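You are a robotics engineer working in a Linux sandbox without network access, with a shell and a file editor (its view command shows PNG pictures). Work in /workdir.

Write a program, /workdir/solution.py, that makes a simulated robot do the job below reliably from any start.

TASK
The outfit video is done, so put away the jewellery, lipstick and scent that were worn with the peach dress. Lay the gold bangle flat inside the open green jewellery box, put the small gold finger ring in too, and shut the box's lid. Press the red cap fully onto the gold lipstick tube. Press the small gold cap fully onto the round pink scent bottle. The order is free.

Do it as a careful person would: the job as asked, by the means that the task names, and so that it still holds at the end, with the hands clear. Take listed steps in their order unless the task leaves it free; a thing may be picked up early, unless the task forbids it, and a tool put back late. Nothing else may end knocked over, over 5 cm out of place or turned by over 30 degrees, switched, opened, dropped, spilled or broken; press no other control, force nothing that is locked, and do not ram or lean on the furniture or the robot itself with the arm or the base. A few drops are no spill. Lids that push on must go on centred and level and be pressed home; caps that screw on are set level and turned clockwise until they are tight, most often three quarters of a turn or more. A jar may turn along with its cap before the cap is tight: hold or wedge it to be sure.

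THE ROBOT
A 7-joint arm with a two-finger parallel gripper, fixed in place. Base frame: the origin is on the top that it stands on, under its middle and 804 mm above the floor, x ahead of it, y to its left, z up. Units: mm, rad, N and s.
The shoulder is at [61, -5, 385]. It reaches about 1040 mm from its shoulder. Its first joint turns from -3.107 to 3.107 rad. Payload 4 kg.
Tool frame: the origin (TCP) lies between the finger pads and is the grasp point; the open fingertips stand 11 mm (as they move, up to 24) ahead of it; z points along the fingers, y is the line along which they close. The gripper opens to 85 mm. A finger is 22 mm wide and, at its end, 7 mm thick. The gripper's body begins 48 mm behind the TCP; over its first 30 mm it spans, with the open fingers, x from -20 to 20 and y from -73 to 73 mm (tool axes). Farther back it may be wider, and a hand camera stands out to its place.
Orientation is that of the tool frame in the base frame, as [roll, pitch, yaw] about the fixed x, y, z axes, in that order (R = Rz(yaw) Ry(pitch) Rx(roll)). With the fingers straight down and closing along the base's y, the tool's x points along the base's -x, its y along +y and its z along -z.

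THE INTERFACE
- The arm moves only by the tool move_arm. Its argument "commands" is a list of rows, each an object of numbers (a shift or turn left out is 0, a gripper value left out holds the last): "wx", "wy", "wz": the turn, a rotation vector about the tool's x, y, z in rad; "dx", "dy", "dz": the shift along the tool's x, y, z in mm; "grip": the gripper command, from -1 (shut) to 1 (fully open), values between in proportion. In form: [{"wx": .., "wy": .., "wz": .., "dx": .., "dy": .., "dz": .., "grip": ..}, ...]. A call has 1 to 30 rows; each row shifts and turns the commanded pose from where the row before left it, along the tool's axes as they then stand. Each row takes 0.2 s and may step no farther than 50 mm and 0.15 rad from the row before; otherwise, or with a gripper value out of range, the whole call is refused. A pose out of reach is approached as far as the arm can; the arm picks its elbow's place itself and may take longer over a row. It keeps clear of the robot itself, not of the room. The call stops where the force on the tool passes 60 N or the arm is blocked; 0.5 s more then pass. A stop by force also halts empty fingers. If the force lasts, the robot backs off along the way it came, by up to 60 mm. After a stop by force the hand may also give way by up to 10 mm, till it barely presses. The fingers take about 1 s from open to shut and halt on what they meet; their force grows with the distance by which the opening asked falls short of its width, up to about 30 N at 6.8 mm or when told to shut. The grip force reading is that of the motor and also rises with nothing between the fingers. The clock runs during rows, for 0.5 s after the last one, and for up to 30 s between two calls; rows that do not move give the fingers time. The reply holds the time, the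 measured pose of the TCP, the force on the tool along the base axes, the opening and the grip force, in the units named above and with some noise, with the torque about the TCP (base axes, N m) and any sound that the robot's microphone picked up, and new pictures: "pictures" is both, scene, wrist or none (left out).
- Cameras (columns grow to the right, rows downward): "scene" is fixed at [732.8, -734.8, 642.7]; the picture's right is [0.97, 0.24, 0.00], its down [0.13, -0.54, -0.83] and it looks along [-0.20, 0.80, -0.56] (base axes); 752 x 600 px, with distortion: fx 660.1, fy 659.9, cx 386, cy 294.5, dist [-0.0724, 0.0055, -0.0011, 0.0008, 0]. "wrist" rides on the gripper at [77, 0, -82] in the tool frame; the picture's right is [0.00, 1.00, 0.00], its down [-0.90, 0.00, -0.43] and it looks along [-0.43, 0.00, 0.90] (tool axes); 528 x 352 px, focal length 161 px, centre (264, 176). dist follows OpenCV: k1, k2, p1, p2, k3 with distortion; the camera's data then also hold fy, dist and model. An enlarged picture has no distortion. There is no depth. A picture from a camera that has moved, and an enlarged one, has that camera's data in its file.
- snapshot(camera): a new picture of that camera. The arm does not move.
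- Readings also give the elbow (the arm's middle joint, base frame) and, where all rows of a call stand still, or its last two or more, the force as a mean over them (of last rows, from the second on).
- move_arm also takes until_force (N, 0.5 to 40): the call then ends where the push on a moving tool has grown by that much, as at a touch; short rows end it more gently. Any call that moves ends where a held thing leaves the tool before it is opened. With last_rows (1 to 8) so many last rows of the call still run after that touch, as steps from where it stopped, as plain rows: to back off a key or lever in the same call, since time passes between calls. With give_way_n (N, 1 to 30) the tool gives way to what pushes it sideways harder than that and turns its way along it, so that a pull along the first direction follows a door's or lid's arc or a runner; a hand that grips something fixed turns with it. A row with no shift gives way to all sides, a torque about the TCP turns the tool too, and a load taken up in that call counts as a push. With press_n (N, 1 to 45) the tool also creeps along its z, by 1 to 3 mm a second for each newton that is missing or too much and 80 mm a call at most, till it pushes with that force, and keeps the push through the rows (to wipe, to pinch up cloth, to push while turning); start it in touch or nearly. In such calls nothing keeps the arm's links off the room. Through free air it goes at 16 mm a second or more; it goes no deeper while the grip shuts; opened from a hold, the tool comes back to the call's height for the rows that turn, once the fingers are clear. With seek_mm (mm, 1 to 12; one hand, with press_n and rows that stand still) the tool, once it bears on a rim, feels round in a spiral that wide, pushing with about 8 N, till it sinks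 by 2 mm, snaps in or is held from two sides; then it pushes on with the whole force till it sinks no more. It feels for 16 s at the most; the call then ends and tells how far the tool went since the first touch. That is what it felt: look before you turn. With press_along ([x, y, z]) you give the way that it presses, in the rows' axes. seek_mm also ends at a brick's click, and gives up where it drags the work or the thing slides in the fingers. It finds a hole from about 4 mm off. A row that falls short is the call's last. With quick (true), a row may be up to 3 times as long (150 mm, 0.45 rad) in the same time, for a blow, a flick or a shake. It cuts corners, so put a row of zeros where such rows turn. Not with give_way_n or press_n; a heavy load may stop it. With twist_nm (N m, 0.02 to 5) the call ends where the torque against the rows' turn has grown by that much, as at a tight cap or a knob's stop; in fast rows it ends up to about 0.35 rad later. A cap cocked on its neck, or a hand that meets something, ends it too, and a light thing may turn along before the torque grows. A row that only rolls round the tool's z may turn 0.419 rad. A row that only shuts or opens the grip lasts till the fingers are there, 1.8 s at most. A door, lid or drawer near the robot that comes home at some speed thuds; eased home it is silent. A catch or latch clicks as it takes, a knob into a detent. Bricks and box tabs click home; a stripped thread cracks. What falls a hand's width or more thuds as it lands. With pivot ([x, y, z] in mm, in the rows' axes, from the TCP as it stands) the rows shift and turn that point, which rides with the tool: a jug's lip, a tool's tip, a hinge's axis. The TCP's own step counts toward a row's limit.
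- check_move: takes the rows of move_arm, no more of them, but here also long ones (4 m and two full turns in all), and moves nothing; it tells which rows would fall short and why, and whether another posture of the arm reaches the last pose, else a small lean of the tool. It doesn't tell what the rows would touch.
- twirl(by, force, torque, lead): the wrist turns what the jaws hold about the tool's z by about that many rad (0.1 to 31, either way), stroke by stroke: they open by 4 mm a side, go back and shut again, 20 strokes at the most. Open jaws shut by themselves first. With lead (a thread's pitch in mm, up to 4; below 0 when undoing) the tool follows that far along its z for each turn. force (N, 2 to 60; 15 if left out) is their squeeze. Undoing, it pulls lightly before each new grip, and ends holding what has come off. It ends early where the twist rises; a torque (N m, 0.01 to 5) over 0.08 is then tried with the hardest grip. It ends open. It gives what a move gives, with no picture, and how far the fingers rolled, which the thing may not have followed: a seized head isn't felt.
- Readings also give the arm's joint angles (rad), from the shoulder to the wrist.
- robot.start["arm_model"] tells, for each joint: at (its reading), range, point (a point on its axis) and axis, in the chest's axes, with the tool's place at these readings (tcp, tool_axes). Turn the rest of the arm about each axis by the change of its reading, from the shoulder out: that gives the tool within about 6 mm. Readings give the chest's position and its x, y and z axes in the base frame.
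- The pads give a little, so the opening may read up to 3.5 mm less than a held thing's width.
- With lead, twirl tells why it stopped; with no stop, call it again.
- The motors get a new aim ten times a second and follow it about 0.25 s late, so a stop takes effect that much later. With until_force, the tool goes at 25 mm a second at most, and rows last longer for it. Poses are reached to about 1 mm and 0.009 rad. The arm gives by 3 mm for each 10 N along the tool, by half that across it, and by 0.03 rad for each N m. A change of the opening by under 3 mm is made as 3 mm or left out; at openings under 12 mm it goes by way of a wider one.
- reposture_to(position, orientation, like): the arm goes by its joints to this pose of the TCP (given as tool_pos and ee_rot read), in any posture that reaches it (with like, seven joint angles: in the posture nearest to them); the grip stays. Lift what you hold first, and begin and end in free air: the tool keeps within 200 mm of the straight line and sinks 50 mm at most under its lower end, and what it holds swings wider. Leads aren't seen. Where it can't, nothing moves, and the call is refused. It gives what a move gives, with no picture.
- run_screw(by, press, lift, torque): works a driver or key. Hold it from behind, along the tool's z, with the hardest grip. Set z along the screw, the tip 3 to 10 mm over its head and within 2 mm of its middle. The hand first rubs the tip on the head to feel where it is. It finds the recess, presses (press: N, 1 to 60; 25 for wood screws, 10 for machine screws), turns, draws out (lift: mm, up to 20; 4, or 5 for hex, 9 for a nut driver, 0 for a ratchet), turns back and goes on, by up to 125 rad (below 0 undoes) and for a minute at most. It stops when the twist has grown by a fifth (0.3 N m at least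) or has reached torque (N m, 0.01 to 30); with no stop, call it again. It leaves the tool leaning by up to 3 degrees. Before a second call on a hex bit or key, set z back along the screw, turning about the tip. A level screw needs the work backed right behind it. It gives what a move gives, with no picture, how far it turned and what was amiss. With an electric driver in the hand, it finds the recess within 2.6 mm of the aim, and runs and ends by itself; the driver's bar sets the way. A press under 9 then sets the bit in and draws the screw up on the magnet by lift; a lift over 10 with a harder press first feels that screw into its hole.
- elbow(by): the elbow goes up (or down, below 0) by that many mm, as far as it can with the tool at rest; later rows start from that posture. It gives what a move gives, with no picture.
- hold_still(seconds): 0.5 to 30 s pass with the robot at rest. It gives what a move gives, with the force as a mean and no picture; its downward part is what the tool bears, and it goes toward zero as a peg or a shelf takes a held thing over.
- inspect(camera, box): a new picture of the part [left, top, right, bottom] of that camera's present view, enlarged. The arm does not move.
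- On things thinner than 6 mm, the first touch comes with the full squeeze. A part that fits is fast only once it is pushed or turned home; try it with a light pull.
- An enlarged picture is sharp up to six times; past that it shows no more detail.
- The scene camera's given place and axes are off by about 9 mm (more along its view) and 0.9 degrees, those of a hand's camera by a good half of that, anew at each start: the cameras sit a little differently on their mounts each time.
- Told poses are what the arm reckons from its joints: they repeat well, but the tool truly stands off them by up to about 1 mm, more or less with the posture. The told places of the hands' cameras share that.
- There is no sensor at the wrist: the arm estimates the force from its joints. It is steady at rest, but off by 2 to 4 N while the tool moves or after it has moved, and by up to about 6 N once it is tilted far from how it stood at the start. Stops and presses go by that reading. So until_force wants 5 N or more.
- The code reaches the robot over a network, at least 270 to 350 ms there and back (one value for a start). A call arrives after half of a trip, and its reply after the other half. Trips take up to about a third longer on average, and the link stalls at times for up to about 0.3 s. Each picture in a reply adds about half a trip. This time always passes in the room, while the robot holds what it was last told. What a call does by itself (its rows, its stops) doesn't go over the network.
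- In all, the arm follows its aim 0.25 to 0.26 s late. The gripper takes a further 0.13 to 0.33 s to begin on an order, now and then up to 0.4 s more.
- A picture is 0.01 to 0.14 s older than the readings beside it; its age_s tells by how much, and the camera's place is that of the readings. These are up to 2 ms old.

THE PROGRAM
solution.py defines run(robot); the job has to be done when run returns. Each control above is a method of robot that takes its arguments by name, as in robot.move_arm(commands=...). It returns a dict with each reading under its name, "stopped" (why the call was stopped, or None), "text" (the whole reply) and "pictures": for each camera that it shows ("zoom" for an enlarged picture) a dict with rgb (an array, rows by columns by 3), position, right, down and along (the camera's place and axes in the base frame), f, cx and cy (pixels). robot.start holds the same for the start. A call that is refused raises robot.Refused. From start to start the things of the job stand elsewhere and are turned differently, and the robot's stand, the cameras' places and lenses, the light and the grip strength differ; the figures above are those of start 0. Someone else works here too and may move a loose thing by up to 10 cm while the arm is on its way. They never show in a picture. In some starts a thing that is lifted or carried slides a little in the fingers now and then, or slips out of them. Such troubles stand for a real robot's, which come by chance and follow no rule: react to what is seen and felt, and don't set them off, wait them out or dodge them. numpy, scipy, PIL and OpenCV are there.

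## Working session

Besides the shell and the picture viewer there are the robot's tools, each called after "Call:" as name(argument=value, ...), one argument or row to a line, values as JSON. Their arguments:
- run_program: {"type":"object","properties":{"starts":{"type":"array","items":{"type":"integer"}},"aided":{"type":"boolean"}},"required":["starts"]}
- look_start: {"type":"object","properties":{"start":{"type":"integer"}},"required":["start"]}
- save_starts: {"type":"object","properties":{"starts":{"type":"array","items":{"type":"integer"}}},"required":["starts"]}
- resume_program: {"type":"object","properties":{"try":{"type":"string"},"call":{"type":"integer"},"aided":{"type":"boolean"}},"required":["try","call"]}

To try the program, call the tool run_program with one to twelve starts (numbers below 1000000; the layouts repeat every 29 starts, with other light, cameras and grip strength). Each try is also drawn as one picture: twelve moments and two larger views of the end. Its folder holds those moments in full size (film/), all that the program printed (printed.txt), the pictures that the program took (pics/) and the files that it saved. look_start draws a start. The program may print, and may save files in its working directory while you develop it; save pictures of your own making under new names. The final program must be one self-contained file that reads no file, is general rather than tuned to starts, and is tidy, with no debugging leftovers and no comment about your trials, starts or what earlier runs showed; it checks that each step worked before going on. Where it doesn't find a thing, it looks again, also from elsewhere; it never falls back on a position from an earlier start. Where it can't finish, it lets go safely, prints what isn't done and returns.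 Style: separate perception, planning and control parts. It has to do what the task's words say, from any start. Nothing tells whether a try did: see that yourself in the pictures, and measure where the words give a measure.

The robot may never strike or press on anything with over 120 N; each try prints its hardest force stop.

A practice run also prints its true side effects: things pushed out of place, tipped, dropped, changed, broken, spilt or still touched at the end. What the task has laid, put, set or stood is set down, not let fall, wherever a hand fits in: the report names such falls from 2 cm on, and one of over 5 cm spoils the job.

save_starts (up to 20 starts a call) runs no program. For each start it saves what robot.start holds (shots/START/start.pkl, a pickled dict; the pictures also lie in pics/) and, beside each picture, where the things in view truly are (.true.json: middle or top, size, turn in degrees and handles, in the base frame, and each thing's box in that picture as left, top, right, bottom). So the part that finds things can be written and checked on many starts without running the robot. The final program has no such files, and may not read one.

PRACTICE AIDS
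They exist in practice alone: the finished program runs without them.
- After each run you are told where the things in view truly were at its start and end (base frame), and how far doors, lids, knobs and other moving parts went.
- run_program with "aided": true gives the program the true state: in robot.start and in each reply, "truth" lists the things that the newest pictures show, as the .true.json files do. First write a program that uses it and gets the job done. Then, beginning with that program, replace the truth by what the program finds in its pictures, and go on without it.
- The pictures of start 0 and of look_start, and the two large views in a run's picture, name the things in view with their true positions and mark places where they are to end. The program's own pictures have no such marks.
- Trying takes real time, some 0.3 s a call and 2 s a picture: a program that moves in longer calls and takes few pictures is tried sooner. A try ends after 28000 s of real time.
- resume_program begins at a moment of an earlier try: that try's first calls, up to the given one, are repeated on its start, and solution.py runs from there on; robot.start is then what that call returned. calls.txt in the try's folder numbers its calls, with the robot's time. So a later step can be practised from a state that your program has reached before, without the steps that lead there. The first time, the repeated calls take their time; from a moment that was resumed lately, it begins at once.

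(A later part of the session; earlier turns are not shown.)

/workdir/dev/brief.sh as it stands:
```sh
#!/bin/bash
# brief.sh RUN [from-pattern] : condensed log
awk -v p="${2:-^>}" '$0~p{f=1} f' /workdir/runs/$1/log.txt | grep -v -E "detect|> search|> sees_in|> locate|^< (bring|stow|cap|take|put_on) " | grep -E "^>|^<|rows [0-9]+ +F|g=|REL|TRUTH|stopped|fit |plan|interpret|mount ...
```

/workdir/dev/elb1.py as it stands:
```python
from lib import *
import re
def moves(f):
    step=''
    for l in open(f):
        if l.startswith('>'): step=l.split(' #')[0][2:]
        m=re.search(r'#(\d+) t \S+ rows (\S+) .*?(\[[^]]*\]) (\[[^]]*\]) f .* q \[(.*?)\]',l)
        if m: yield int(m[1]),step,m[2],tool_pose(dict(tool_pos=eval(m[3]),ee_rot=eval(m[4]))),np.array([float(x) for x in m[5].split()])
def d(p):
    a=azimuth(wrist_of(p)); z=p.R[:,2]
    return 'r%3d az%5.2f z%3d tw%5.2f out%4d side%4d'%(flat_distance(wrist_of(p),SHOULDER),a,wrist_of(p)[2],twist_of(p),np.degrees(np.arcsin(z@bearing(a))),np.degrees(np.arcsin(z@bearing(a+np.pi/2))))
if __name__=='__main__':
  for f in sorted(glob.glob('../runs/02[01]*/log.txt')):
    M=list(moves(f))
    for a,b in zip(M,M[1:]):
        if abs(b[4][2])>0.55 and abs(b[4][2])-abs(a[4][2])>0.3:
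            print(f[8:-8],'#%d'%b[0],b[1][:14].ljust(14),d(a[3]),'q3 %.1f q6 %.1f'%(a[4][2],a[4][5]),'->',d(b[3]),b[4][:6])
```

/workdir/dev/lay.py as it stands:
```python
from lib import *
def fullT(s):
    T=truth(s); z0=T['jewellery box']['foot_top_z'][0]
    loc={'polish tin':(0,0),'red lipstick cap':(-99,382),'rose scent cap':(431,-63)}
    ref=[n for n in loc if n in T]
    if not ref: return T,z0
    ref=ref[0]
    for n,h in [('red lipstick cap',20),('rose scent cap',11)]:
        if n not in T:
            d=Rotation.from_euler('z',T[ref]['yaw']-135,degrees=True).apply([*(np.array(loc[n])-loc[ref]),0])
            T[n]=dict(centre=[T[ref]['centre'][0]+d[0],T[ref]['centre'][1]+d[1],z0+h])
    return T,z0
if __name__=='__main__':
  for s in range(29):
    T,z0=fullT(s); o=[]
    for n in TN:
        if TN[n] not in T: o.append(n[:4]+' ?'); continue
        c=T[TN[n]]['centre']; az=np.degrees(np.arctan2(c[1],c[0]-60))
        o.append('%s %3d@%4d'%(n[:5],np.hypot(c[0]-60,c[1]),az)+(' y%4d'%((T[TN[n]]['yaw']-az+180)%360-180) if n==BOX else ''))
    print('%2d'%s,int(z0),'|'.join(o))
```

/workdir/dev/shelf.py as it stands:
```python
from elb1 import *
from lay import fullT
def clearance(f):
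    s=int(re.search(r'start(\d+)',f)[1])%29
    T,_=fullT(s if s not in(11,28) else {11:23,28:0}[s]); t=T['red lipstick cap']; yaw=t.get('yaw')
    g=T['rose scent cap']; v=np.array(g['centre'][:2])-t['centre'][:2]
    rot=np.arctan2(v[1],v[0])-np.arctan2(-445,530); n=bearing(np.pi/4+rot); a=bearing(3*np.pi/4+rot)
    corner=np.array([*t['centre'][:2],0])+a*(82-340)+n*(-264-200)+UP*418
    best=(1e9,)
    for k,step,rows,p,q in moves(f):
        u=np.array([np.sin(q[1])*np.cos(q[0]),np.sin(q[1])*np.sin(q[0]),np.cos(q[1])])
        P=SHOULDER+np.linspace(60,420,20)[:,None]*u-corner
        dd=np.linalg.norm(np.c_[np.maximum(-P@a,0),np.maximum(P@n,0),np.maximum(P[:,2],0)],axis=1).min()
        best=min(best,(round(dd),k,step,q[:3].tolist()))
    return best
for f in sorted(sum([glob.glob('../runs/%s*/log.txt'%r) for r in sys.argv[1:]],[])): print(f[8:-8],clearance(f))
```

Call:
run_program(
  starts=[29,30,31,32,33,36,51,56,52,55,37,44],
  aided=true,
)

```text
start 29: the program ran to its end; ended at 483 s after 293 calls; force stops 0; side effects: none; picture: runs/023_start29/film.png
truly, at the start (base frame, mm): bangle middle [687.0, -231.0, -1.0], turned -5.0 degrees; jewellery box top [503.0, 96.0, 2.0], turned 60.0 degrees; ring middle [634.0, -17.0, -2.0], turned 100.0 degrees; jewellery box middle [503.0, 96.0, 21.0], turned 60.0 degrees; jewellery box lid middle [539.0, 156.0, 105.0], turned to 100.0 degrees (shut 0.0, open 100.0); red lipstick middle [321.0, 288.0, 28.0], turned -140.0 degrees; rose scent bottle middle [798.0, -158.0, 31.0], turned 97.0 degrees; red lipstick cap middle [311.0, 212.0, 16.0], turned 135.0 degrees; polish dauber middle [354.0, -99.0, 33.0], turned 135.0 degrees; polish lid middle [410.0, -170.0, 11.0], turned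 135.0 degrees; polish tin middle [410.0, -170.0, 4.0], turned 135.0 degrees; shoe brush middle [301.0, -194.0, 16.0], turned 140.0 degrees
truly, at the end (base frame, mm): jewellery box middle [504.0, 98.0, 21.0], turned 60.0 degrees; jewellery box lid middle [502.0, 95.0, 52.0], turned to -0.0 degrees (shut 0.0, open 100.0); red lipstick middle [321.0, 289.0, 28.0], turned -140.0 degrees; rose scent bottle middle [798.0, -158.0, 31.0], turned 97.0 degrees; rose scent cap middle [798.0, -158.0, 63.0], turned 165.0 degrees; polish lid middle [410.0, -170.0, 11.0], turned 135.0 degrees; polish tin middle [410.0, -170.0, 4.0], turned 135.0 degrees; polish dauber middle [354.0, -99.0, 33.0], turned 135.0 degrees; shoe brush middle [301.0, -194.0, 16.0], turned 140.0 degrees
truly, parts that move: jewellery box lid turns from 0 (shut) to 100 (open) degrees: 100 at the start, -0 to 100 on the way, -0 at the end; third bench drawer slides from 0 (shut) to 340 (open) mm: -0 at the start, -0 to -0 on the way, -0 at the end; fourth bench drawer slides from 0 (shut) to 340 (open) mm: 0 at the start, 0 to 0 on the way, 0 at the end
Setback: the arm stopped in row 1: the held thing left the tool; the commanded pose is now the measured one.
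All done.

start 30: the program ran to its end; ended at 440 s after 272 calls; force stops 0; side effects: none; picture: runs/023_start30/film.png
truly, at the start (base frame, mm): bangle middle [536.0, 410.0, -1.0], turned -122.0 degrees; jewellery box top [333.0, 341.0, 2.0], turned -122.0 degrees; ring middle [484.0, 188.0, -2.0], turned 117.0 degrees; jewellery box middle [333.0, 341.0, 21.0], turned -122.0 degrees; jewellery box lid middle [296.0, 282.0, 105.0], turned to 100.0 degrees (shut 0.0, open 100.0); red lipstick middle [291.0, 190.0, 28.0], turned 135.0 degrees; rose scent bottle middle [830.0, 419.0, 31.0], turned -76.0 degrees; boot lace end middle [389.0, -194.0, 177.0]; boot lace end middle [311.0, -194.0, 177.0]; laced boot middle [353.0, -181.0, 114.0], turned -90.0 degrees; boot lace end middle [279.0, -189.0, 177.0]; polish lid middle [360.0, 120.0, 11.0], turned 180.0 degrees; shoe brush middle [300.0, 25.0, 16.0], turned -175.0 degrees; polish tin middle [360.0, 120.0, 4.0], turned 180.0 degrees; boot lace end middle [201.0, -189.0, 177.0]; laced boot middle [237.0, -176.0, 114.0], turned -90.0 degrees
truly, at the end (base frame, mm): jewellery box middle [331.0, 340.0, 21.0], turned -122.0 degrees; jewellery box lid middle [333.0, 343.0, 52.0], turned to -0.0 degrees (shut 0.0, open 100.0); red lipstick middle [291.0, 189.0, 28.0], turned 136.0 degrees; rose scent bottle middle [830.0, 419.0, 31.0], turned -75.0 degrees; rose scent cap middle [830.0, 419.0, 63.0], turned -134.0 degrees; second bench drawer middle [843.0, 242.0, -131.0], slid to 0.0 (shut 0.0, open 340.0); right yoke tassel cord middle [911.0, 25.0, 1.0]; right neck tassel cord middle [935.0, -46.0, 1.0]
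truly, parts that move: jewellery box lid turns from 0 (shut) to 100 (open) degrees: 100 at the start, -0 to 100 on the way, -0 at the end; second bench drawer slides from 0 (shut) to 340 (open) mm: 0 at the start, 0 to 0 on the way, 0 at the end; fourth bench drawer slides from 0 (shut) to 340 (open) mm: 0 at the start, 0 to 0 on the way, 0 at the end; third bench drawer slides from 0 (shut) to 340 (open) mm: -0 at the start, -0 to -0 on the way, -0 at the end
All done.

start 31: the program ran to its end; ended at 566 s after 320 calls; force stops 0; side effects: none; picture: runs/023_start31/film.png
truly, at the start (base frame, mm): bangle middle [572.0, 360.0, -1.0], turned 118.0 degrees; jewellery box top [336.0, 370.0, 2.0], turned 124.0 degrees; ring middle [515.0, 241.0, -2.0], turned 119.0 degrees; jewellery box middle [336.0, 370.0, 21.0], turned 124.0 degrees; jewellery box lid middle [298.0, 428.0, 105.0], turned to 100.0 degrees (shut 0.0, open 100.0); red lipstick middle [158.0, 281.0, 28.0], turned -177.0 degrees; rose scent bottle middle [727.0, 418.0, 31.0], turned -114.0 degrees; boot lace end middle [489.0, -194.0, 177.0]; boot lace end middle [411.0, -194.0, 177.0]; boot lace end middle [379.0, -189.0, 177.0]; boot lace end middle [301.0, -189.0, 177.0]; shoe brush middle [400.0, 25.0, 16.0], turned -175.0 degrees; polish lid middle [460.0, 120.0, 11.0], turned 180.0 degrees; laced boot middle [453.0, -181.0, 114.0], turned -90.0 degrees; polish tin middle [460.0, 120.0, 4.0], turned 180.0 degrees; polish dauber middle [370.0, 130.0, 33.0], turned 180.0 degrees
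truly, at the end (base frame, mm): jewellery box middle [336.0, 372.0, 21.0], turned 124.0 degrees; jewellery box lid middle [338.0, 369.0, 52.0], turned to -0.0 degrees (shut 0.0, open 100.0); red lipstick middle [157.0, 281.0, 28.0], turned -177.0 degrees; rose scent bottle middle [727.0, 418.0, 31.0], turned -114.0 degrees; polish dauber middle [370.0, 130.0, 33.0], turned 180.0 degrees; polish lid middle [460.0, 120.0, 11.0], turned 180.0 degrees; polish tin middle [460.0, 120.0, 4.0], turned 180.0 degrees; rose scent cap middle [727.0, 418.0, 63.0], turned 165.0 degrees; shoe brush middle [400.0, 25.0, 16.0], turned -175.0 degrees; red lipstick cap middle [157.0, 281.0, 45.0], turned 151.0 degrees
truly, parts that move: jewellery box lid turns from 0 (shut) to 100 (open) degrees: 100 at the start, -0 to 100 on the way, -0 at the end; third bench drawer slides from 0 (shut) to 340 (open) mm: -0 at the start, -0 to -0 on the way, -0 at the end; second bench drawer slides from 0 (shut) to 340 (open) mm: 0 at the start, 0 to 0 on the way, 0 at the end
Setback: the arm stopped in row 20: the held thing left the tool; the commanded pose is now the measured one.
Setback: the arm stopped in row 11: the held thing left the tool; the commanded pose is now the measured one.
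All done.

start 32: the program ran to its end; ended at 425 s after 261 calls; force stops 0; side effects: none; picture: runs/023_start32/film.png
truly, at the start (base frame, mm): bangle middle [600.0, -209.0, -1.0], turned 110.0 degrees; jewellery box top [394.0, 52.0, 2.0], turned 105.0 degrees; ring middle [529.0, 23.0, -2.0], turned -54.0 degrees; jewellery box middle [394.0, 52.0, 21.0], turned 105.0 degrees; jewellery box lid middle [376.0, 119.0, 105.0], turned to 100.0 degrees (shut 0.0, open 100.0); red lipstick middle [293.0, 221.0, 28.0], turned 133.0 degrees; rose scent bottle middle [914.0, -327.0, 31.0], turned -179.0 degrees; boot lace end middle [138.0, -412.0, 177.0]; boot lace end middle [83.0, -357.0, 177.0]; boot lace end middle [64.0, -331.0, 177.0]; laced boot middle [121.0, -377.0, 114.0], turned -135.0 degrees; polish lid middle [339.0, -170.0, 11.0], turned 135.0 degrees; polish tin middle [339.0, -170.0, 4.0], turned 135.0 degrees; shoe brush middle [230.0, -194.0, 16.0], turned 140.0 degrees; boot lace end middle [9.0, -275.0, 177.0]; polish dauber middle [283.0, -99.0, 33.0], turned 135.0 degrees
truly, at the end (base frame, mm): jewellery box middle [392.0, 53.0, 21.0], turned 104.0 degrees; jewellery box lid middle [393.0, 50.0, 52.0], turned to -0.0 degrees (shut 0.0, open 100.0); red lipstick middle [293.0, 222.0, 28.0], turned 133.0 degrees; rose scent bottle middle [915.0, -328.0, 31.0], turned -179.0 degrees; rose scent cap middle [915.0, -328.0, 63.0], turned -165.0 degrees; second bench drawer middle [767.0, -424.0, -131.0], slid to 0.0 (shut 0.0, open 340.0); right yoke tassel cord middle [662.0, -626.0, 1.0]; right neck tassel cord middle [629.0, -694.0, 1.0]
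truly, parts that move: jewellery box lid turns from 0 (shut) to 100 (open) degrees: 100 at the start, -0 to 100 on the way, -0 at the end; second bench drawer slides from 0 (shut) to 340 (open) mm: 0 at the start, 0 to 0 on the way, 0 at the end; fourth bench drawer slides from 0 (shut) to 340 (open) mm: 0 at the start, 0 to 0 on the way, 0 at the end; third bench drawer slides from 0 (shut) to 340 (open) mm: -0 at the start, -0 to -0 on the way, -0 at the end
All done.

start 33: the program ran to its end; ended at 447 s after 272 calls; force stops 0; side effects: none; picture: runs/023_start33/film.png
truly, at the start (base frame, mm): bangle middle [805.0, -76.0, -1.0], turned 124.0 degrees; jewellery box top [645.0, -100.0, 2.0], turned -138.0 degrees; ring middle [705.0, -19.0, -2.0], turned 168.0 degrees; jewellery box middle [645.0, -100.0, 21.0], turned -138.0 degrees; jewellery box lid middle [593.0, -147.0, 105.0], turned to 100.0 degrees (shut 0.0, open 100.0); red lipstick middle [297.0, 250.0, 28.0], turned 95.0 degrees; rose scent bottle middle [873.0, -308.0, 31.0], turned 80.0 degrees; boot lace end middle [244.0, -377.0, 177.0]; boot lace end middle [189.0, -321.0, 177.0]; boot lace end middle [170.0, -295.0, 177.0]; laced boot middle [227.0, -342.0, 114.0], turned -135.0 degrees; boot lace end middle [115.0, -240.0, 177.0]; laced boot middle [149.0, -257.0, 114.0], turned -135.0 degrees; shoe brush middle [336.0, -159.0, 16.0], turned 140.0 degrees; polish lid middle [445.0, -134.0, 11.0], turned 135.0 degrees; polish tin middle [445.0, -134.0, 4.0], turned 135.0 degrees
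truly, at the end (base frame, mm): jewellery box middle [704.0, -144.0, 21.0], turned -149.0 degrees; jewellery box lid middle [707.0, -142.0, 52.0], turned to -0.0 degrees (shut 0.0, open 100.0); red lipstick middle [296.0, 251.0, 28.0], turned 95.0 degrees; rose scent bottle middle [873.0, -308.0, 31.0], turned 80.0 degrees; rose scent cap middle [873.0, -308.0, 63.0], turned 91.0 degrees; second bench drawer middle [873.0, -389.0, -131.0], slid to 0.0 (shut 0.0, open 340.0); right yoke tassel cord middle [768.0, -590.0, 1.0]; right neck tassel cord middle [735.0, -658.0, 1.0]; polish lid middle [445.0, -134.0, 11.0], turned 135.0 degrees; polish tin middle [445.0, -134.0, 4.0], turned 135.0 degrees; left neck tassel cord middle [698.0, -681.0, 1.0]
truly, parts that move: jewellery box lid turns from 0 (shut) to 100 (open) degrees: 100 at the start, -0 to 100 on the way, -0 at the end; second bench drawer slides from 0 (shut) to 340 (open) mm: 0 at the start, 0 to 0 on the way, 0 at the end; third bench drawer slides from 0 (shut) to 340 (open) mm: -0 at the start, -0 to -0 on the way, -0 at the end
All done.

start 36: the program ran to its end; ended at 481 s after 265 calls; force stops 0; side effects: none; picture: runs/023_start36/film.png
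truly, at the start (base frame, mm): bangle middle [547.0, 414.0, -1.0], turned 13.0 degrees; jewellery box top [298.0, 331.0, 2.0], turned 95.0 degrees; ring middle [627.0, 335.0, -2.0], turned -97.0 degrees; jewellery box middle [298.0, 331.0, 21.0], turned 95.0 degrees; jewellery box lid middle [292.0, 400.0, 105.0], turned to 100.0 degrees (shut 0.0, open 100.0); red lipstick middle [294.0, 433.0, 28.0], turned -71.0 degrees; rose scent bottle middle [860.0, 278.0, 31.0], turned -136.0 degrees; red lipstick cap middle [20.0, 320.0, 16.0], turned 180.0 degrees; polish dauber middle [270.0, 130.0, 33.0], turned 180.0 degrees; polish lid middle [360.0, 120.0, 11.0], turned 180.0 degrees; polish tin middle [360.0, 120.0, 4.0], turned 180.0 degrees
truly, at the end (base frame, mm): jewellery box middle [298.0, 332.0, 21.0], turned 95.0 degrees; jewellery box lid middle [299.0, 328.0, 52.0], turned to -0.0 degrees (shut 0.0, open 100.0); red lipstick middle [294.0, 433.0, 28.0], turned -71.0 degrees; rose scent bottle middle [861.0, 277.0, 31.0], turned -136.0 degrees; rose scent cap middle [861.0, 277.0, 63.0], turned 120.0 degrees; right yoke tassel cord middle [911.0, 26.0, 1.0]; right neck tassel cord middle [935.0, -46.0, 1.0]; left neck tassel cord middle [925.0, -88.0, 1.0]; left yoke tassel cord middle [906.0, -158.0, 1.0]
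truly, parts that move: jewellery box lid turns from 0 (shut) to 100 (open) degrees: 100 at the start, -0 to 100 on the way, -0 at the end; second bench drawer slides from 0 (shut) to 340 (open) mm: 0 at the start, 0 to 0 on the way, 0 at the end; third bench drawer slides from 0 (shut) to 340 (open) mm: -0 at the start, -0 to -0 on the way, -0 at the end
All done.

start 51: the program ran to its end; ended at 523 s after 276 calls; force stops 0; side effects: none; picture: runs/023_start51/film.png
truly, at the start (base frame, mm): bangle middle [735.0, -199.0, 3.0], turned 35.0 degrees; jewellery box top [511.0, -35.0, 6.0], turned -21.0 degrees; ring middle [438.0, -141.0, 2.0], turned 64.0 degrees; jewellery box middle [511.0, -35.0, 25.0], turned -21.0 degrees; jewellery box lid middle [575.0, -60.0, 109.0], turned to 100.0 degrees (shut 0.0, open 100.0); red lipstick middle [348.0, 14.0, 32.0], turned 3.0 degrees; rose scent bottle middle [889.0, -484.0, 35.0], turned 74.0 degrees; red lipstick cap middle [311.0, 141.0, 20.0], turned 135.0 degrees; polish dauber middle [354.0, -170.0, 37.0], turned 135.0 degrees; polish lid middle [410.0, -240.0, 15.0], turned 135.0 degrees; polish tin middle [410.0, -240.0, 8.0], turned 135.0 degrees; third bench drawer middle [481.0, -138.0, -127.0], slid to -0.0 (shut 0.0, open 340.0)
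truly, at the end (base frame, mm): jewellery box middle [513.0, -36.0, 25.0], turned -21.0 degrees; jewellery box lid middle [509.0, -35.0, 56.0], turned to -0.0 degrees (shut 0.0, open 100.0); red lipstick middle [349.0, 14.0, 32.0], turned 3.0 degrees; rose scent bottle middle [889.0, -485.0, 35.0], turned 74.0 degrees; rose scent cap middle [889.0, -485.0, 67.0], turned 166.0 degrees; second bench drawer middle [838.0, -495.0, -127.0], slid to 0.0 (shut 0.0, open 340.0); right yoke tassel cord middle [733.0, -696.0, 5.0]; right neck tassel cord middle [700.0, -764.0, 5.0]; left neck tassel cord middle [663.0, -787.0, 5.0]; left yoke tassel cord middle [599.0, -823.0, 5.0]
truly, parts that move: jewellery box lid turns from 0 (shut) to 100 (open) degrees: 100 at the start, -0 to 100 on the way, -0 at the end; third bench drawer slides from 0 (shut) to 340 (open) mm: -0 at the start, -0 to -0 on the way, -0 at the end; second bench drawer slides from 0 (shut) to 340 (open) mm: 0 at the start, 0 to 0 on the way, 0 at the end; fourth bench drawer slides from 0 (shut) to 340 (open) mm: 0 at the start, 0 to 0 on the way, 0 at the end
All done.

start 56: the program ran to its end; ended at 403 s after 254 calls; force stops 0; side effects: none; picture: runs/023_start56/film.png
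truly, at the start (base frame, mm): bangle middle [788.0, -87.0, -1.0], turned -142.0 degrees; jewellery box top [525.0, 33.0, 2.0], turned 152.0 degrees; ring middle [675.0, 4.0, -2.0], turned -170.0 degrees; jewellery box middle [525.0, 33.0, 21.0], turned 152.0 degrees; jewellery box lid middle [463.0, 65.0, 105.0], turned to 100.0 degrees (shut 0.0, open 100.0); red lipstick middle [474.0, 188.0, 28.0], turned 77.0 degrees; rose scent bottle middle [846.0, -317.0, 31.0], turned 5.0 degrees; red lipstick cap middle [382.0, 212.0, 16.0], turned 135.0 degrees; polish dauber middle [424.0, -99.0, 33.0], turned 135.0 degrees; polish lid middle [481.0, -170.0, 11.0], turned 135.0 degrees; polish tin middle [481.0, -170.0, 4.0], turned 135.0 degrees; shoe brush middle [371.0, -194.0, 16.0], turned 140.0 degrees; third bench drawer middle [551.0, -67.0, -131.0], slid to -0.0 (shut 0.0, open 340.0)
truly, at the end (base frame, mm): jewellery box middle [523.0, 34.0, 21.0], turned 152.0 degrees; jewellery box lid middle [526.0, 32.0, 52.0], turned to -0.0 degrees (shut 0.0, open 100.0); red lipstick middle [474.0, 189.0, 28.0], turned 77.0 degrees; rose scent bottle middle [846.0, -317.0, 31.0], turned 5.0 degrees; rose scent cap middle [846.0, -317.0, 63.0], turned 120.0 degrees; polish lid middle [481.0, -170.0, 11.0], turned 135.0 degrees; second bench drawer middle [908.0, -424.0, -131.0], slid to 0.0 (shut 0.0, open 340.0); polish tin middle [481.0, -170.0, 4.0], turned 135.0 degrees; right yoke tassel cord middle [804.0, -626.0, 1.0]; third bench drawer middle [551.0, -67.0, -131.0], slid to -0.0 (shut 0.0, open 340.0); polish dauber middle [424.0, -99.0, 33.0], turned 135.0 degrees; shoe brush middle [371.0, -194.0, 16.0], turned 140.0 degrees; right neck tassel cord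 middle [770.0, -694.0, 1.0]; left neck tassel cord middle [734.0, -716.0, 1.0]
truly, parts that move: jewellery box lid turns from 0 (shut) to 100 (open) degrees: 100 at the start, -0 to 100 on the way, -0 at the end; third bench drawer slides from 0 (shut) to 340 (open) mm: -0 at the start, -0 to -0 on the way, -0 at the end; second bench drawer slides from 0 (shut) to 340 (open) mm: 0 at the start, 0 to 0 on the way, 0 at the end; fourth bench drawer slides from 0 (shut) to 340 (open) mm: 0 at the start, 0 to 0 on the way, 0 at the end
All done.

start 52: the program ran to its end; ended at 456 s after 254 calls; force stops 0; side effects: none; picture: runs/023_start52/film.png
truly, at the start (base frame, mm): bangle middle [800.0, -108.0, -1.0], turned 161.0 degrees; jewellery box top [560.0, 62.0, 2.0], turned 147.0 degrees; ring middle [713.0, -23.0, -2.0], turned 84.0 degrees; jewellery box middle [560.0, 62.0, 21.0], turned 147.0 degrees; jewellery box lid middle [502.0, 100.0, 105.0], turned to 100.0 degrees (shut 0.0, open 100.0); red lipstick middle [448.0, 258.0, 28.0], turned 34.0 degrees; rose scent bottle middle [648.0, -187.0, 31.0], turned 137.0 degrees; polish lid middle [445.0, -134.0, 11.0], turned 135.0 degrees; polish dauber middle [389.0, -64.0, 33.0], turned 135.0 degrees; polish tin middle [445.0, -134.0, 4.0], turned 135.0 degrees; shoe brush middle [336.0, -159.0, 16.0], turned 140.0 degrees; boot lace end middle [244.0, -377.0, 177.0]; third bench drawer middle [516.0, -32.0, -131.0], slid to -0.0 (shut 0.0, open 340.0); boot lace end middle [189.0, -321.0, 177.0]; boot lace end middle [170.0, -295.0, 177.0]
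truly, at the end (base frame, mm): jewellery box middle [559.0, 64.0, 21.0], turned 147.0 degrees; jewellery box lid middle [562.0, 62.0, 52.0], turned to -0.0 degrees (shut 0.0, open 100.0); red lipstick middle [448.0, 257.0, 28.0], turned 34.0 degrees; rose scent bottle middle [649.0, -186.0, 31.0], turned 138.0 degrees; rose scent cap middle [649.0, -186.0, 63.0], turned 61.0 degrees; polish lid middle [445.0, -134.0, 11.0], turned 135.0 degrees; polish dauber middle [389.0, -64.0, 33.0], turned 135.0 degrees; polish tin middle [445.0, -134.0, 4.0], turned 135.0 degrees; shoe brush middle [336.0, -159.0, 16.0], turned 140.0 degrees; boot lace end middle [244.0, -377.0, 177.0]
truly, parts that move: jewellery box lid turns from 0 (shut) to 100 (open) degrees: 100 at the start, -0 to 100 on the way, -0 at the end; third bench drawer slides from 0 (shut) to 340 (open) mm: -0 at the start, -0 to -0 on the way, -0 at the end; second bench drawer slides from 0 (shut) to 340 (open) mm: 0 at the start, 0 to 0 on the way, 0 at the end; fourth bench drawer slides from 0 (shut) to 340 (open) mm: 0 at the start, 0 to 0 on the way, 0 at the end
All done.

start 55: the program ran to its end; ended at 453 s after 262 calls; force stops 0; side effects: none; picture: runs/023_start55/film.png
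truly, at the start (base frame, mm): bangle middle [612.0, 2.0, -1.0], turned -47.0 degrees; jewellery box top [467.0, -11.0, 2.0], turned -133.0 degrees; ring middle [504.0, 93.0, -2.0], turned -38.0 degrees; jewellery box middle [467.0, -11.0, 21.0], turned -133.0 degrees; jewellery box lid middle [419.0, -62.0, 105.0], turned to 100.0 degrees (shut 0.0, open 100.0); red lipstick middle [447.0, 198.0, 28.0], turned -162.0 degrees; rose scent bottle middle [919.0, -303.0, 31.0], turned -116.0 degrees; polish dauber middle [354.0, -99.0, 33.0], turned 135.0 degrees; polish lid middle [410.0, -170.0, 11.0], turned 135.0 degrees; red lipstick cap middle [311.0, 212.0, 16.0], turned 135.0 degrees; shoe brush middle [301.0, -194.0, 16.0], turned 140.0 degrees; third bench drawer middle [481.0, -67.0, -131.0], slid to -0.0 (shut 0.0, open 340.0)
truly, at the end (base frame, mm): jewellery box middle [466.0, -13.0, 21.0], turned -133.0 degrees; jewellery box lid middle [468.0, -10.0, 52.0], turned to -0.0 degrees (shut 0.0, open 100.0); red lipstick middle [447.0, 197.0, 28.0], turned -162.0 degrees; rose scent bottle middle [921.0, -303.0, 31.0], turned -116.0 degrees; rose scent cap middle [921.0, -303.0, 63.0], turned 165.0 degrees; second bench drawer middle [838.0, -424.0, -131.0], slid to 0.0 (shut 0.0, open 340.0); right yoke tassel cord middle [733.0, -626.0, 1.0]; right neck tassel cord middle [700.0, -694.0, 1.0]
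truly, parts that move: jewellery box lid turns from 0 (shut) to 100 (open) degrees: 100 at the start, -0 to 100 on the way, -0 at the end; third bench drawer slides from 0 (shut) to 340 (open) mm: -0 at the start, -0 to -0 on the way, -0 at the end; second bench drawer slides from 0 (shut) to 340 (open) mm: 0 at the start, 0 to 0 on the way, 0 at the end; fourth bench drawer slides from 0 (shut) to 340 (open) mm: 0 at the start, 0 to 0 on the way, 0 at the end
All done.

start 37: the program ran to its end; ended at 476 s after 279 calls; force stops 0; side effects: none; picture: runs/023_start37/film.png
truly, at the start (base frame, mm): bangle middle [470.0, 60.0, 3.0], turned 108.0 degrees; jewellery box top [703.0, -35.0, 6.0], turned -177.0 degrees; ring middle [392.0, 76.0, 2.0], turned 52.0 degrees; jewellery box middle [703.0, -35.0, 25.0], turned -177.0 degrees; jewellery box lid middle [634.0, -39.0, 109.0], turned to 100.0 degrees (shut 0.0, open 100.0); red lipstick middle [956.0, 91.0, 32.0], turned -141.0 degrees; rose scent bottle middle [304.0, 82.0, 35.0], turned -165.0 degrees; rose scent cap middle [290.0, -80.0, 11.0], turned 0.0 degrees; polish lid middle [640.0, 180.0, 15.0], turned 0.0 degrees; polish tin middle [640.0, 180.0, 8.0], turned 0.0 degrees; polish dauber middle [730.0, 170.0, 37.0], turned 0.0 degrees
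truly, at the end (base frame, mm): jewellery box middle [701.0, -35.0, 25.0], turned -176.0 degrees; jewellery box lid middle [704.0, -35.0, 56.0], turned to -0.0 degrees (shut 0.0, open 100.0); red lipstick middle [957.0, 91.0, 32.0], turned -141.0 degrees; rose scent bottle middle [303.0, 82.0, 35.0], turned -165.0 degrees; rose scent cap middle [303.0, 82.0, 67.0], turned -30.0 degrees; right yoke tassel cord middle [89.0, 274.0, 5.0]; right neck tassel cord middle [65.0, 346.0, 5.0]; polish lid middle [640.0, 180.0, 15.0], turned 0.0 degrees; polish tin middle [640.0, 180.0, 8.0], turned 0.0 degrees; left neck tassel cord middle [75.0, 388.0, 5.0]
truly, parts that move: jewellery box lid turns from 0 (shut) to 100 (open) degrees: 100 at the start, -0 to 100 on the way, -0 at the end
Setback: the hand cannot take the bangle as it lies.
All done.

start 44: the program ran to its end; ended at 719 s after 377 calls; force stops 0; side effects: none; picture: runs/023_start44/film.png
truly, at the start (base frame, mm): bangle middle [479.0, -89.0, 3.0], turned 107.0 degrees; jewellery box top [661.0, 49.0, 6.0], turned -108.0 degrees; ring middle [616.0, -69.0, 2.0], turned -79.0 degrees; jewellery box middle [661.0, 49.0, 25.0], turned -108.0 degrees; jewellery box lid middle [640.0, -17.0, 109.0], turned to 100.0 degrees (shut 0.0, open 100.0); red lipstick middle [828.0, 30.0, 32.0], turned 166.0 degrees; rose scent bottle middle [468.0, 3.0, 35.0], turned 6.0 degrees; boot lace end middle [611.0, 494.0, 181.0]; boot lace end middle [689.0, 494.0, 181.0]; right yoke tassel cord middle [89.0, 274.0, 5.0]
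truly, at the end (base frame, mm): jewellery box middle [660.0, 47.0, 25.0], turned -108.0 degrees; jewellery box lid middle [661.0, 51.0, 56.0], turned to -0.0 degrees (shut 0.0, open 100.0); red lipstick middle [829.0, 30.0, 32.0], turned 167.0 degrees; rose scent bottle middle [466.0, 56.0, 35.0], turned 4.0 degrees; rose scent cap middle [466.0, 56.0, 67.0], turned -58.0 degrees; polish lid middle [640.0, 182.0, 15.0], turned 0.0 degrees; polish tin middle [640.0, 182.0, 8.0], turned 0.0 degrees; polish dauber middle [730.0, 170.0, 37.0], turned 0.0 degrees; shoe brush middle [700.0, 275.0, 20.0], turned 5.0 degrees; red lipstick cap middle [829.0, 30.0, 49.0], turned -129.0 degrees; right yoke tassel cord middle [89.0, 274.0, 5.0]
truly, parts that move: jewellery box lid turns from 0 (shut) to 100 (open) degrees: 100 at the start, -0 to 100 on the way, -0 at the end; third bench drawer slides from 0 (shut) to 340 (open) mm: -0 at the start, -0 to -0 on the way, -0 at the end
Setback: the arm stopped in row 4: the held thing left the tool; the commanded pose is now the measured one.
All done.
```

```bash
cd /workdir; grep -n -B7 -A3 "TRUTH jewellery box" runs/023_start33/log.txt | grep -E "TRUTH jewel|^[0-9]+-[<>]| rows " | head -12 | sed -e 's/q \[[^]]*\]//' | cut -c1-160; echo; grep -n -B8 -A2 "TRUTH rose scent bottle" runs/023_start44/log.txt | grep -E "TRUTH|^[0-9]+-[<>]| rows " | head -10 | sed -e 's/q \[[^]]*\]//' | cut -c1-160; echo; dev/brief.sh 023_start37 "> stow bangle" | head -14 | cut -c1-150; grep ^mount runs/023_start37/log.txt; cd dev; OMP_NUM_THREADS=1 python shelf.py 023
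```

```text
91-> take #65 cpu 19
92-   #66 t 135.3 rows 1 g=-0.48  [644.5, -143.0, 240.7] [3.14, -0.004, 0.478] f [-1.2, 2.7, -1.4] w 22.0   
93-> measure bangle #66 cpu 19
94-   #67 t 138.5 rows 11   [740.7, -69.2, 125.6] [3.14, -0.169, 0.424] f [1.8, 0.3, -1.0] w 22.0   
95-   #69 t 141.0 rows 6   [769.0, -133.3, 124.8] [-3.14, -0.18, 0.421] f [0.0, -0.3, 0.3] w 22.0   
97:   #71 TRUTH jewellery box [645.0, -100.0, 21.0] (#70) -> [704.0, -144.0, 21.0] tilt 0
98-   #71 t 144.7 rows 11   [776.7, -60.9, 40.4] [-3.14, 0.002, 1.044] f [-0.5, -0.9, 1.8] w 22.0   
99-> sees_in_place #71 cpu 20

82-   #64 t 128.3 rows 19   [625.3, 47.0, 238.2] [-3.141, 0.003, 0.993] f [-1.7, -0.4, 1.6] w 30.1   
83-   #66 t 130.6 rows 5   [685.3, 8.9, 239.5] [-3.142, 0.004, 1.0] f [-0.8, 0.0, 1.7] w 30.1   
87-> take #67 cpu 25
88-   #68 t 134.5 rows 1 g=-0.48  [685.1, 9.2, 239.8] [-3.142, 0.002, 1.0] f [-0.8, 0.1, 1.7] w 22.0   
89-> measure bangle #68 cpu 25
90:   #69 TRUTH rose scent bottle [468.0, 3.0, 35.0] (#68) -> [467.0, 22.0, 35.0] tilt 0
91-   #69 t 140.0 rows 22   [463.7, -46.3, 130.6] [-3.136, 0.0, -0.52] f [-0.8, 0.2, 1.2] w 22.0   
92:   #70 TRUTH rose scent bottle [467.0, 22.0, 35.0] (#69) -> [466.0, 56.0, 35.0] tilt 0
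93-   #71 t 142.5 rows 6   [427.6, -105.9, 132.4] [3.14, -0.005, -0.531] f [1.4, 0.6, 0.1] w 22.0   

> stow bangle #53
 #56 fit bangle 1 sup 0.92 [468.94 60.11 -0.61] moved [-0.8 -0.12 -1.71] ERR [-1.06 0.11 -0.81] tilt 0
> bring bangle jewellery box #56
 #59 fit jewellery box 1 sup 1.00 [701.65 -34.46 0.15] moved [ 0.14 2.23 -0.95] rot [0. 0. 3.52] lid 99.9 ERR [-1.35 0.54 0.15] tilt 0
> withdraw #59
> stow bangle #59
 #62 fit bangle 1 sup 0.92 [468.92 60.52 -0.26] moved [-0.44 -0.09 -1.36] ERR [-1.08 0.52 -0.46] tilt 0
> bring bangle jewellery box #62
 #65 fit jewellery box 1 sup 0.97 [702.18 -34.09 0.2 ] moved [ 0.06 1.23 -0.89] rot [0. 0. 3.65] lid 99.7 ERR [-0.82 0.91 0.2 ] tilt 0
 plan plan_transfer [501.12 60.52 23.88] twist 1.43 tilt 0 span 448 
 plan plan_transfer [711.59 -50.63 30.34] twist 0.40 tilt 0 span 655 
> measure jewellery box #65
 #69 fit jewellery box 2 sup 0.87 [702.17 -34.78 -1.42] moved [-0.35 0.34 -1.62] rot [0. 0. 0.14] lid 99.9 ERR [-0.83 0.22 -1.42] tilt 0
 plan plan_transfer [501.12 60.52 23.88] twist 1.43 tilt 0 span 448 
mount [-6.45 -0.77 -3.45] [ 0.78 -0.29  0.16] [391.31  76.21   3.  ] [0.13 0.64 0.57 0.27 0.19 0.39 0.26 0.22 0.21 0.15 0.26]
023_start29 (138, 53, 'withdraw', [-0.8, 0.5, -0.6])
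023_start30 (111, 51, 'calibrate', [-0.7, 0.7, -0.9])
023_start31 (118, 1, 'withdraw', [-0.7, 0.6, -1.2])
023_start32 (160, 51, 'calibrate', [-1.2, 0.8, -1.1])
023_start33 (86, 52, 'calibrate', [-0.8, 1.0, -0.9])
023_start36 (144, 49, 'calibrate', [-0.0, 0.8, -0.4])
023_start37 (445, 188, 'sees_in_place', [0.2, 1.4, 0.2])
023_start44 (426, 161, 'sees_in_place', [0.5, 1.2, 0.7])
023_start51 (164, 50, 'calibrate', [-1.5, 0.5, -0.7])
023_start52 (94, 53, 'withdraw', [-0.6, 0.7, -0.6])
023_start55 (137, 54, 'withdraw', [-0.9, 0.3, -0.8])
023_start56 (95, 51, 'calibrate', [-0.6, 0.8, -0.5])
```

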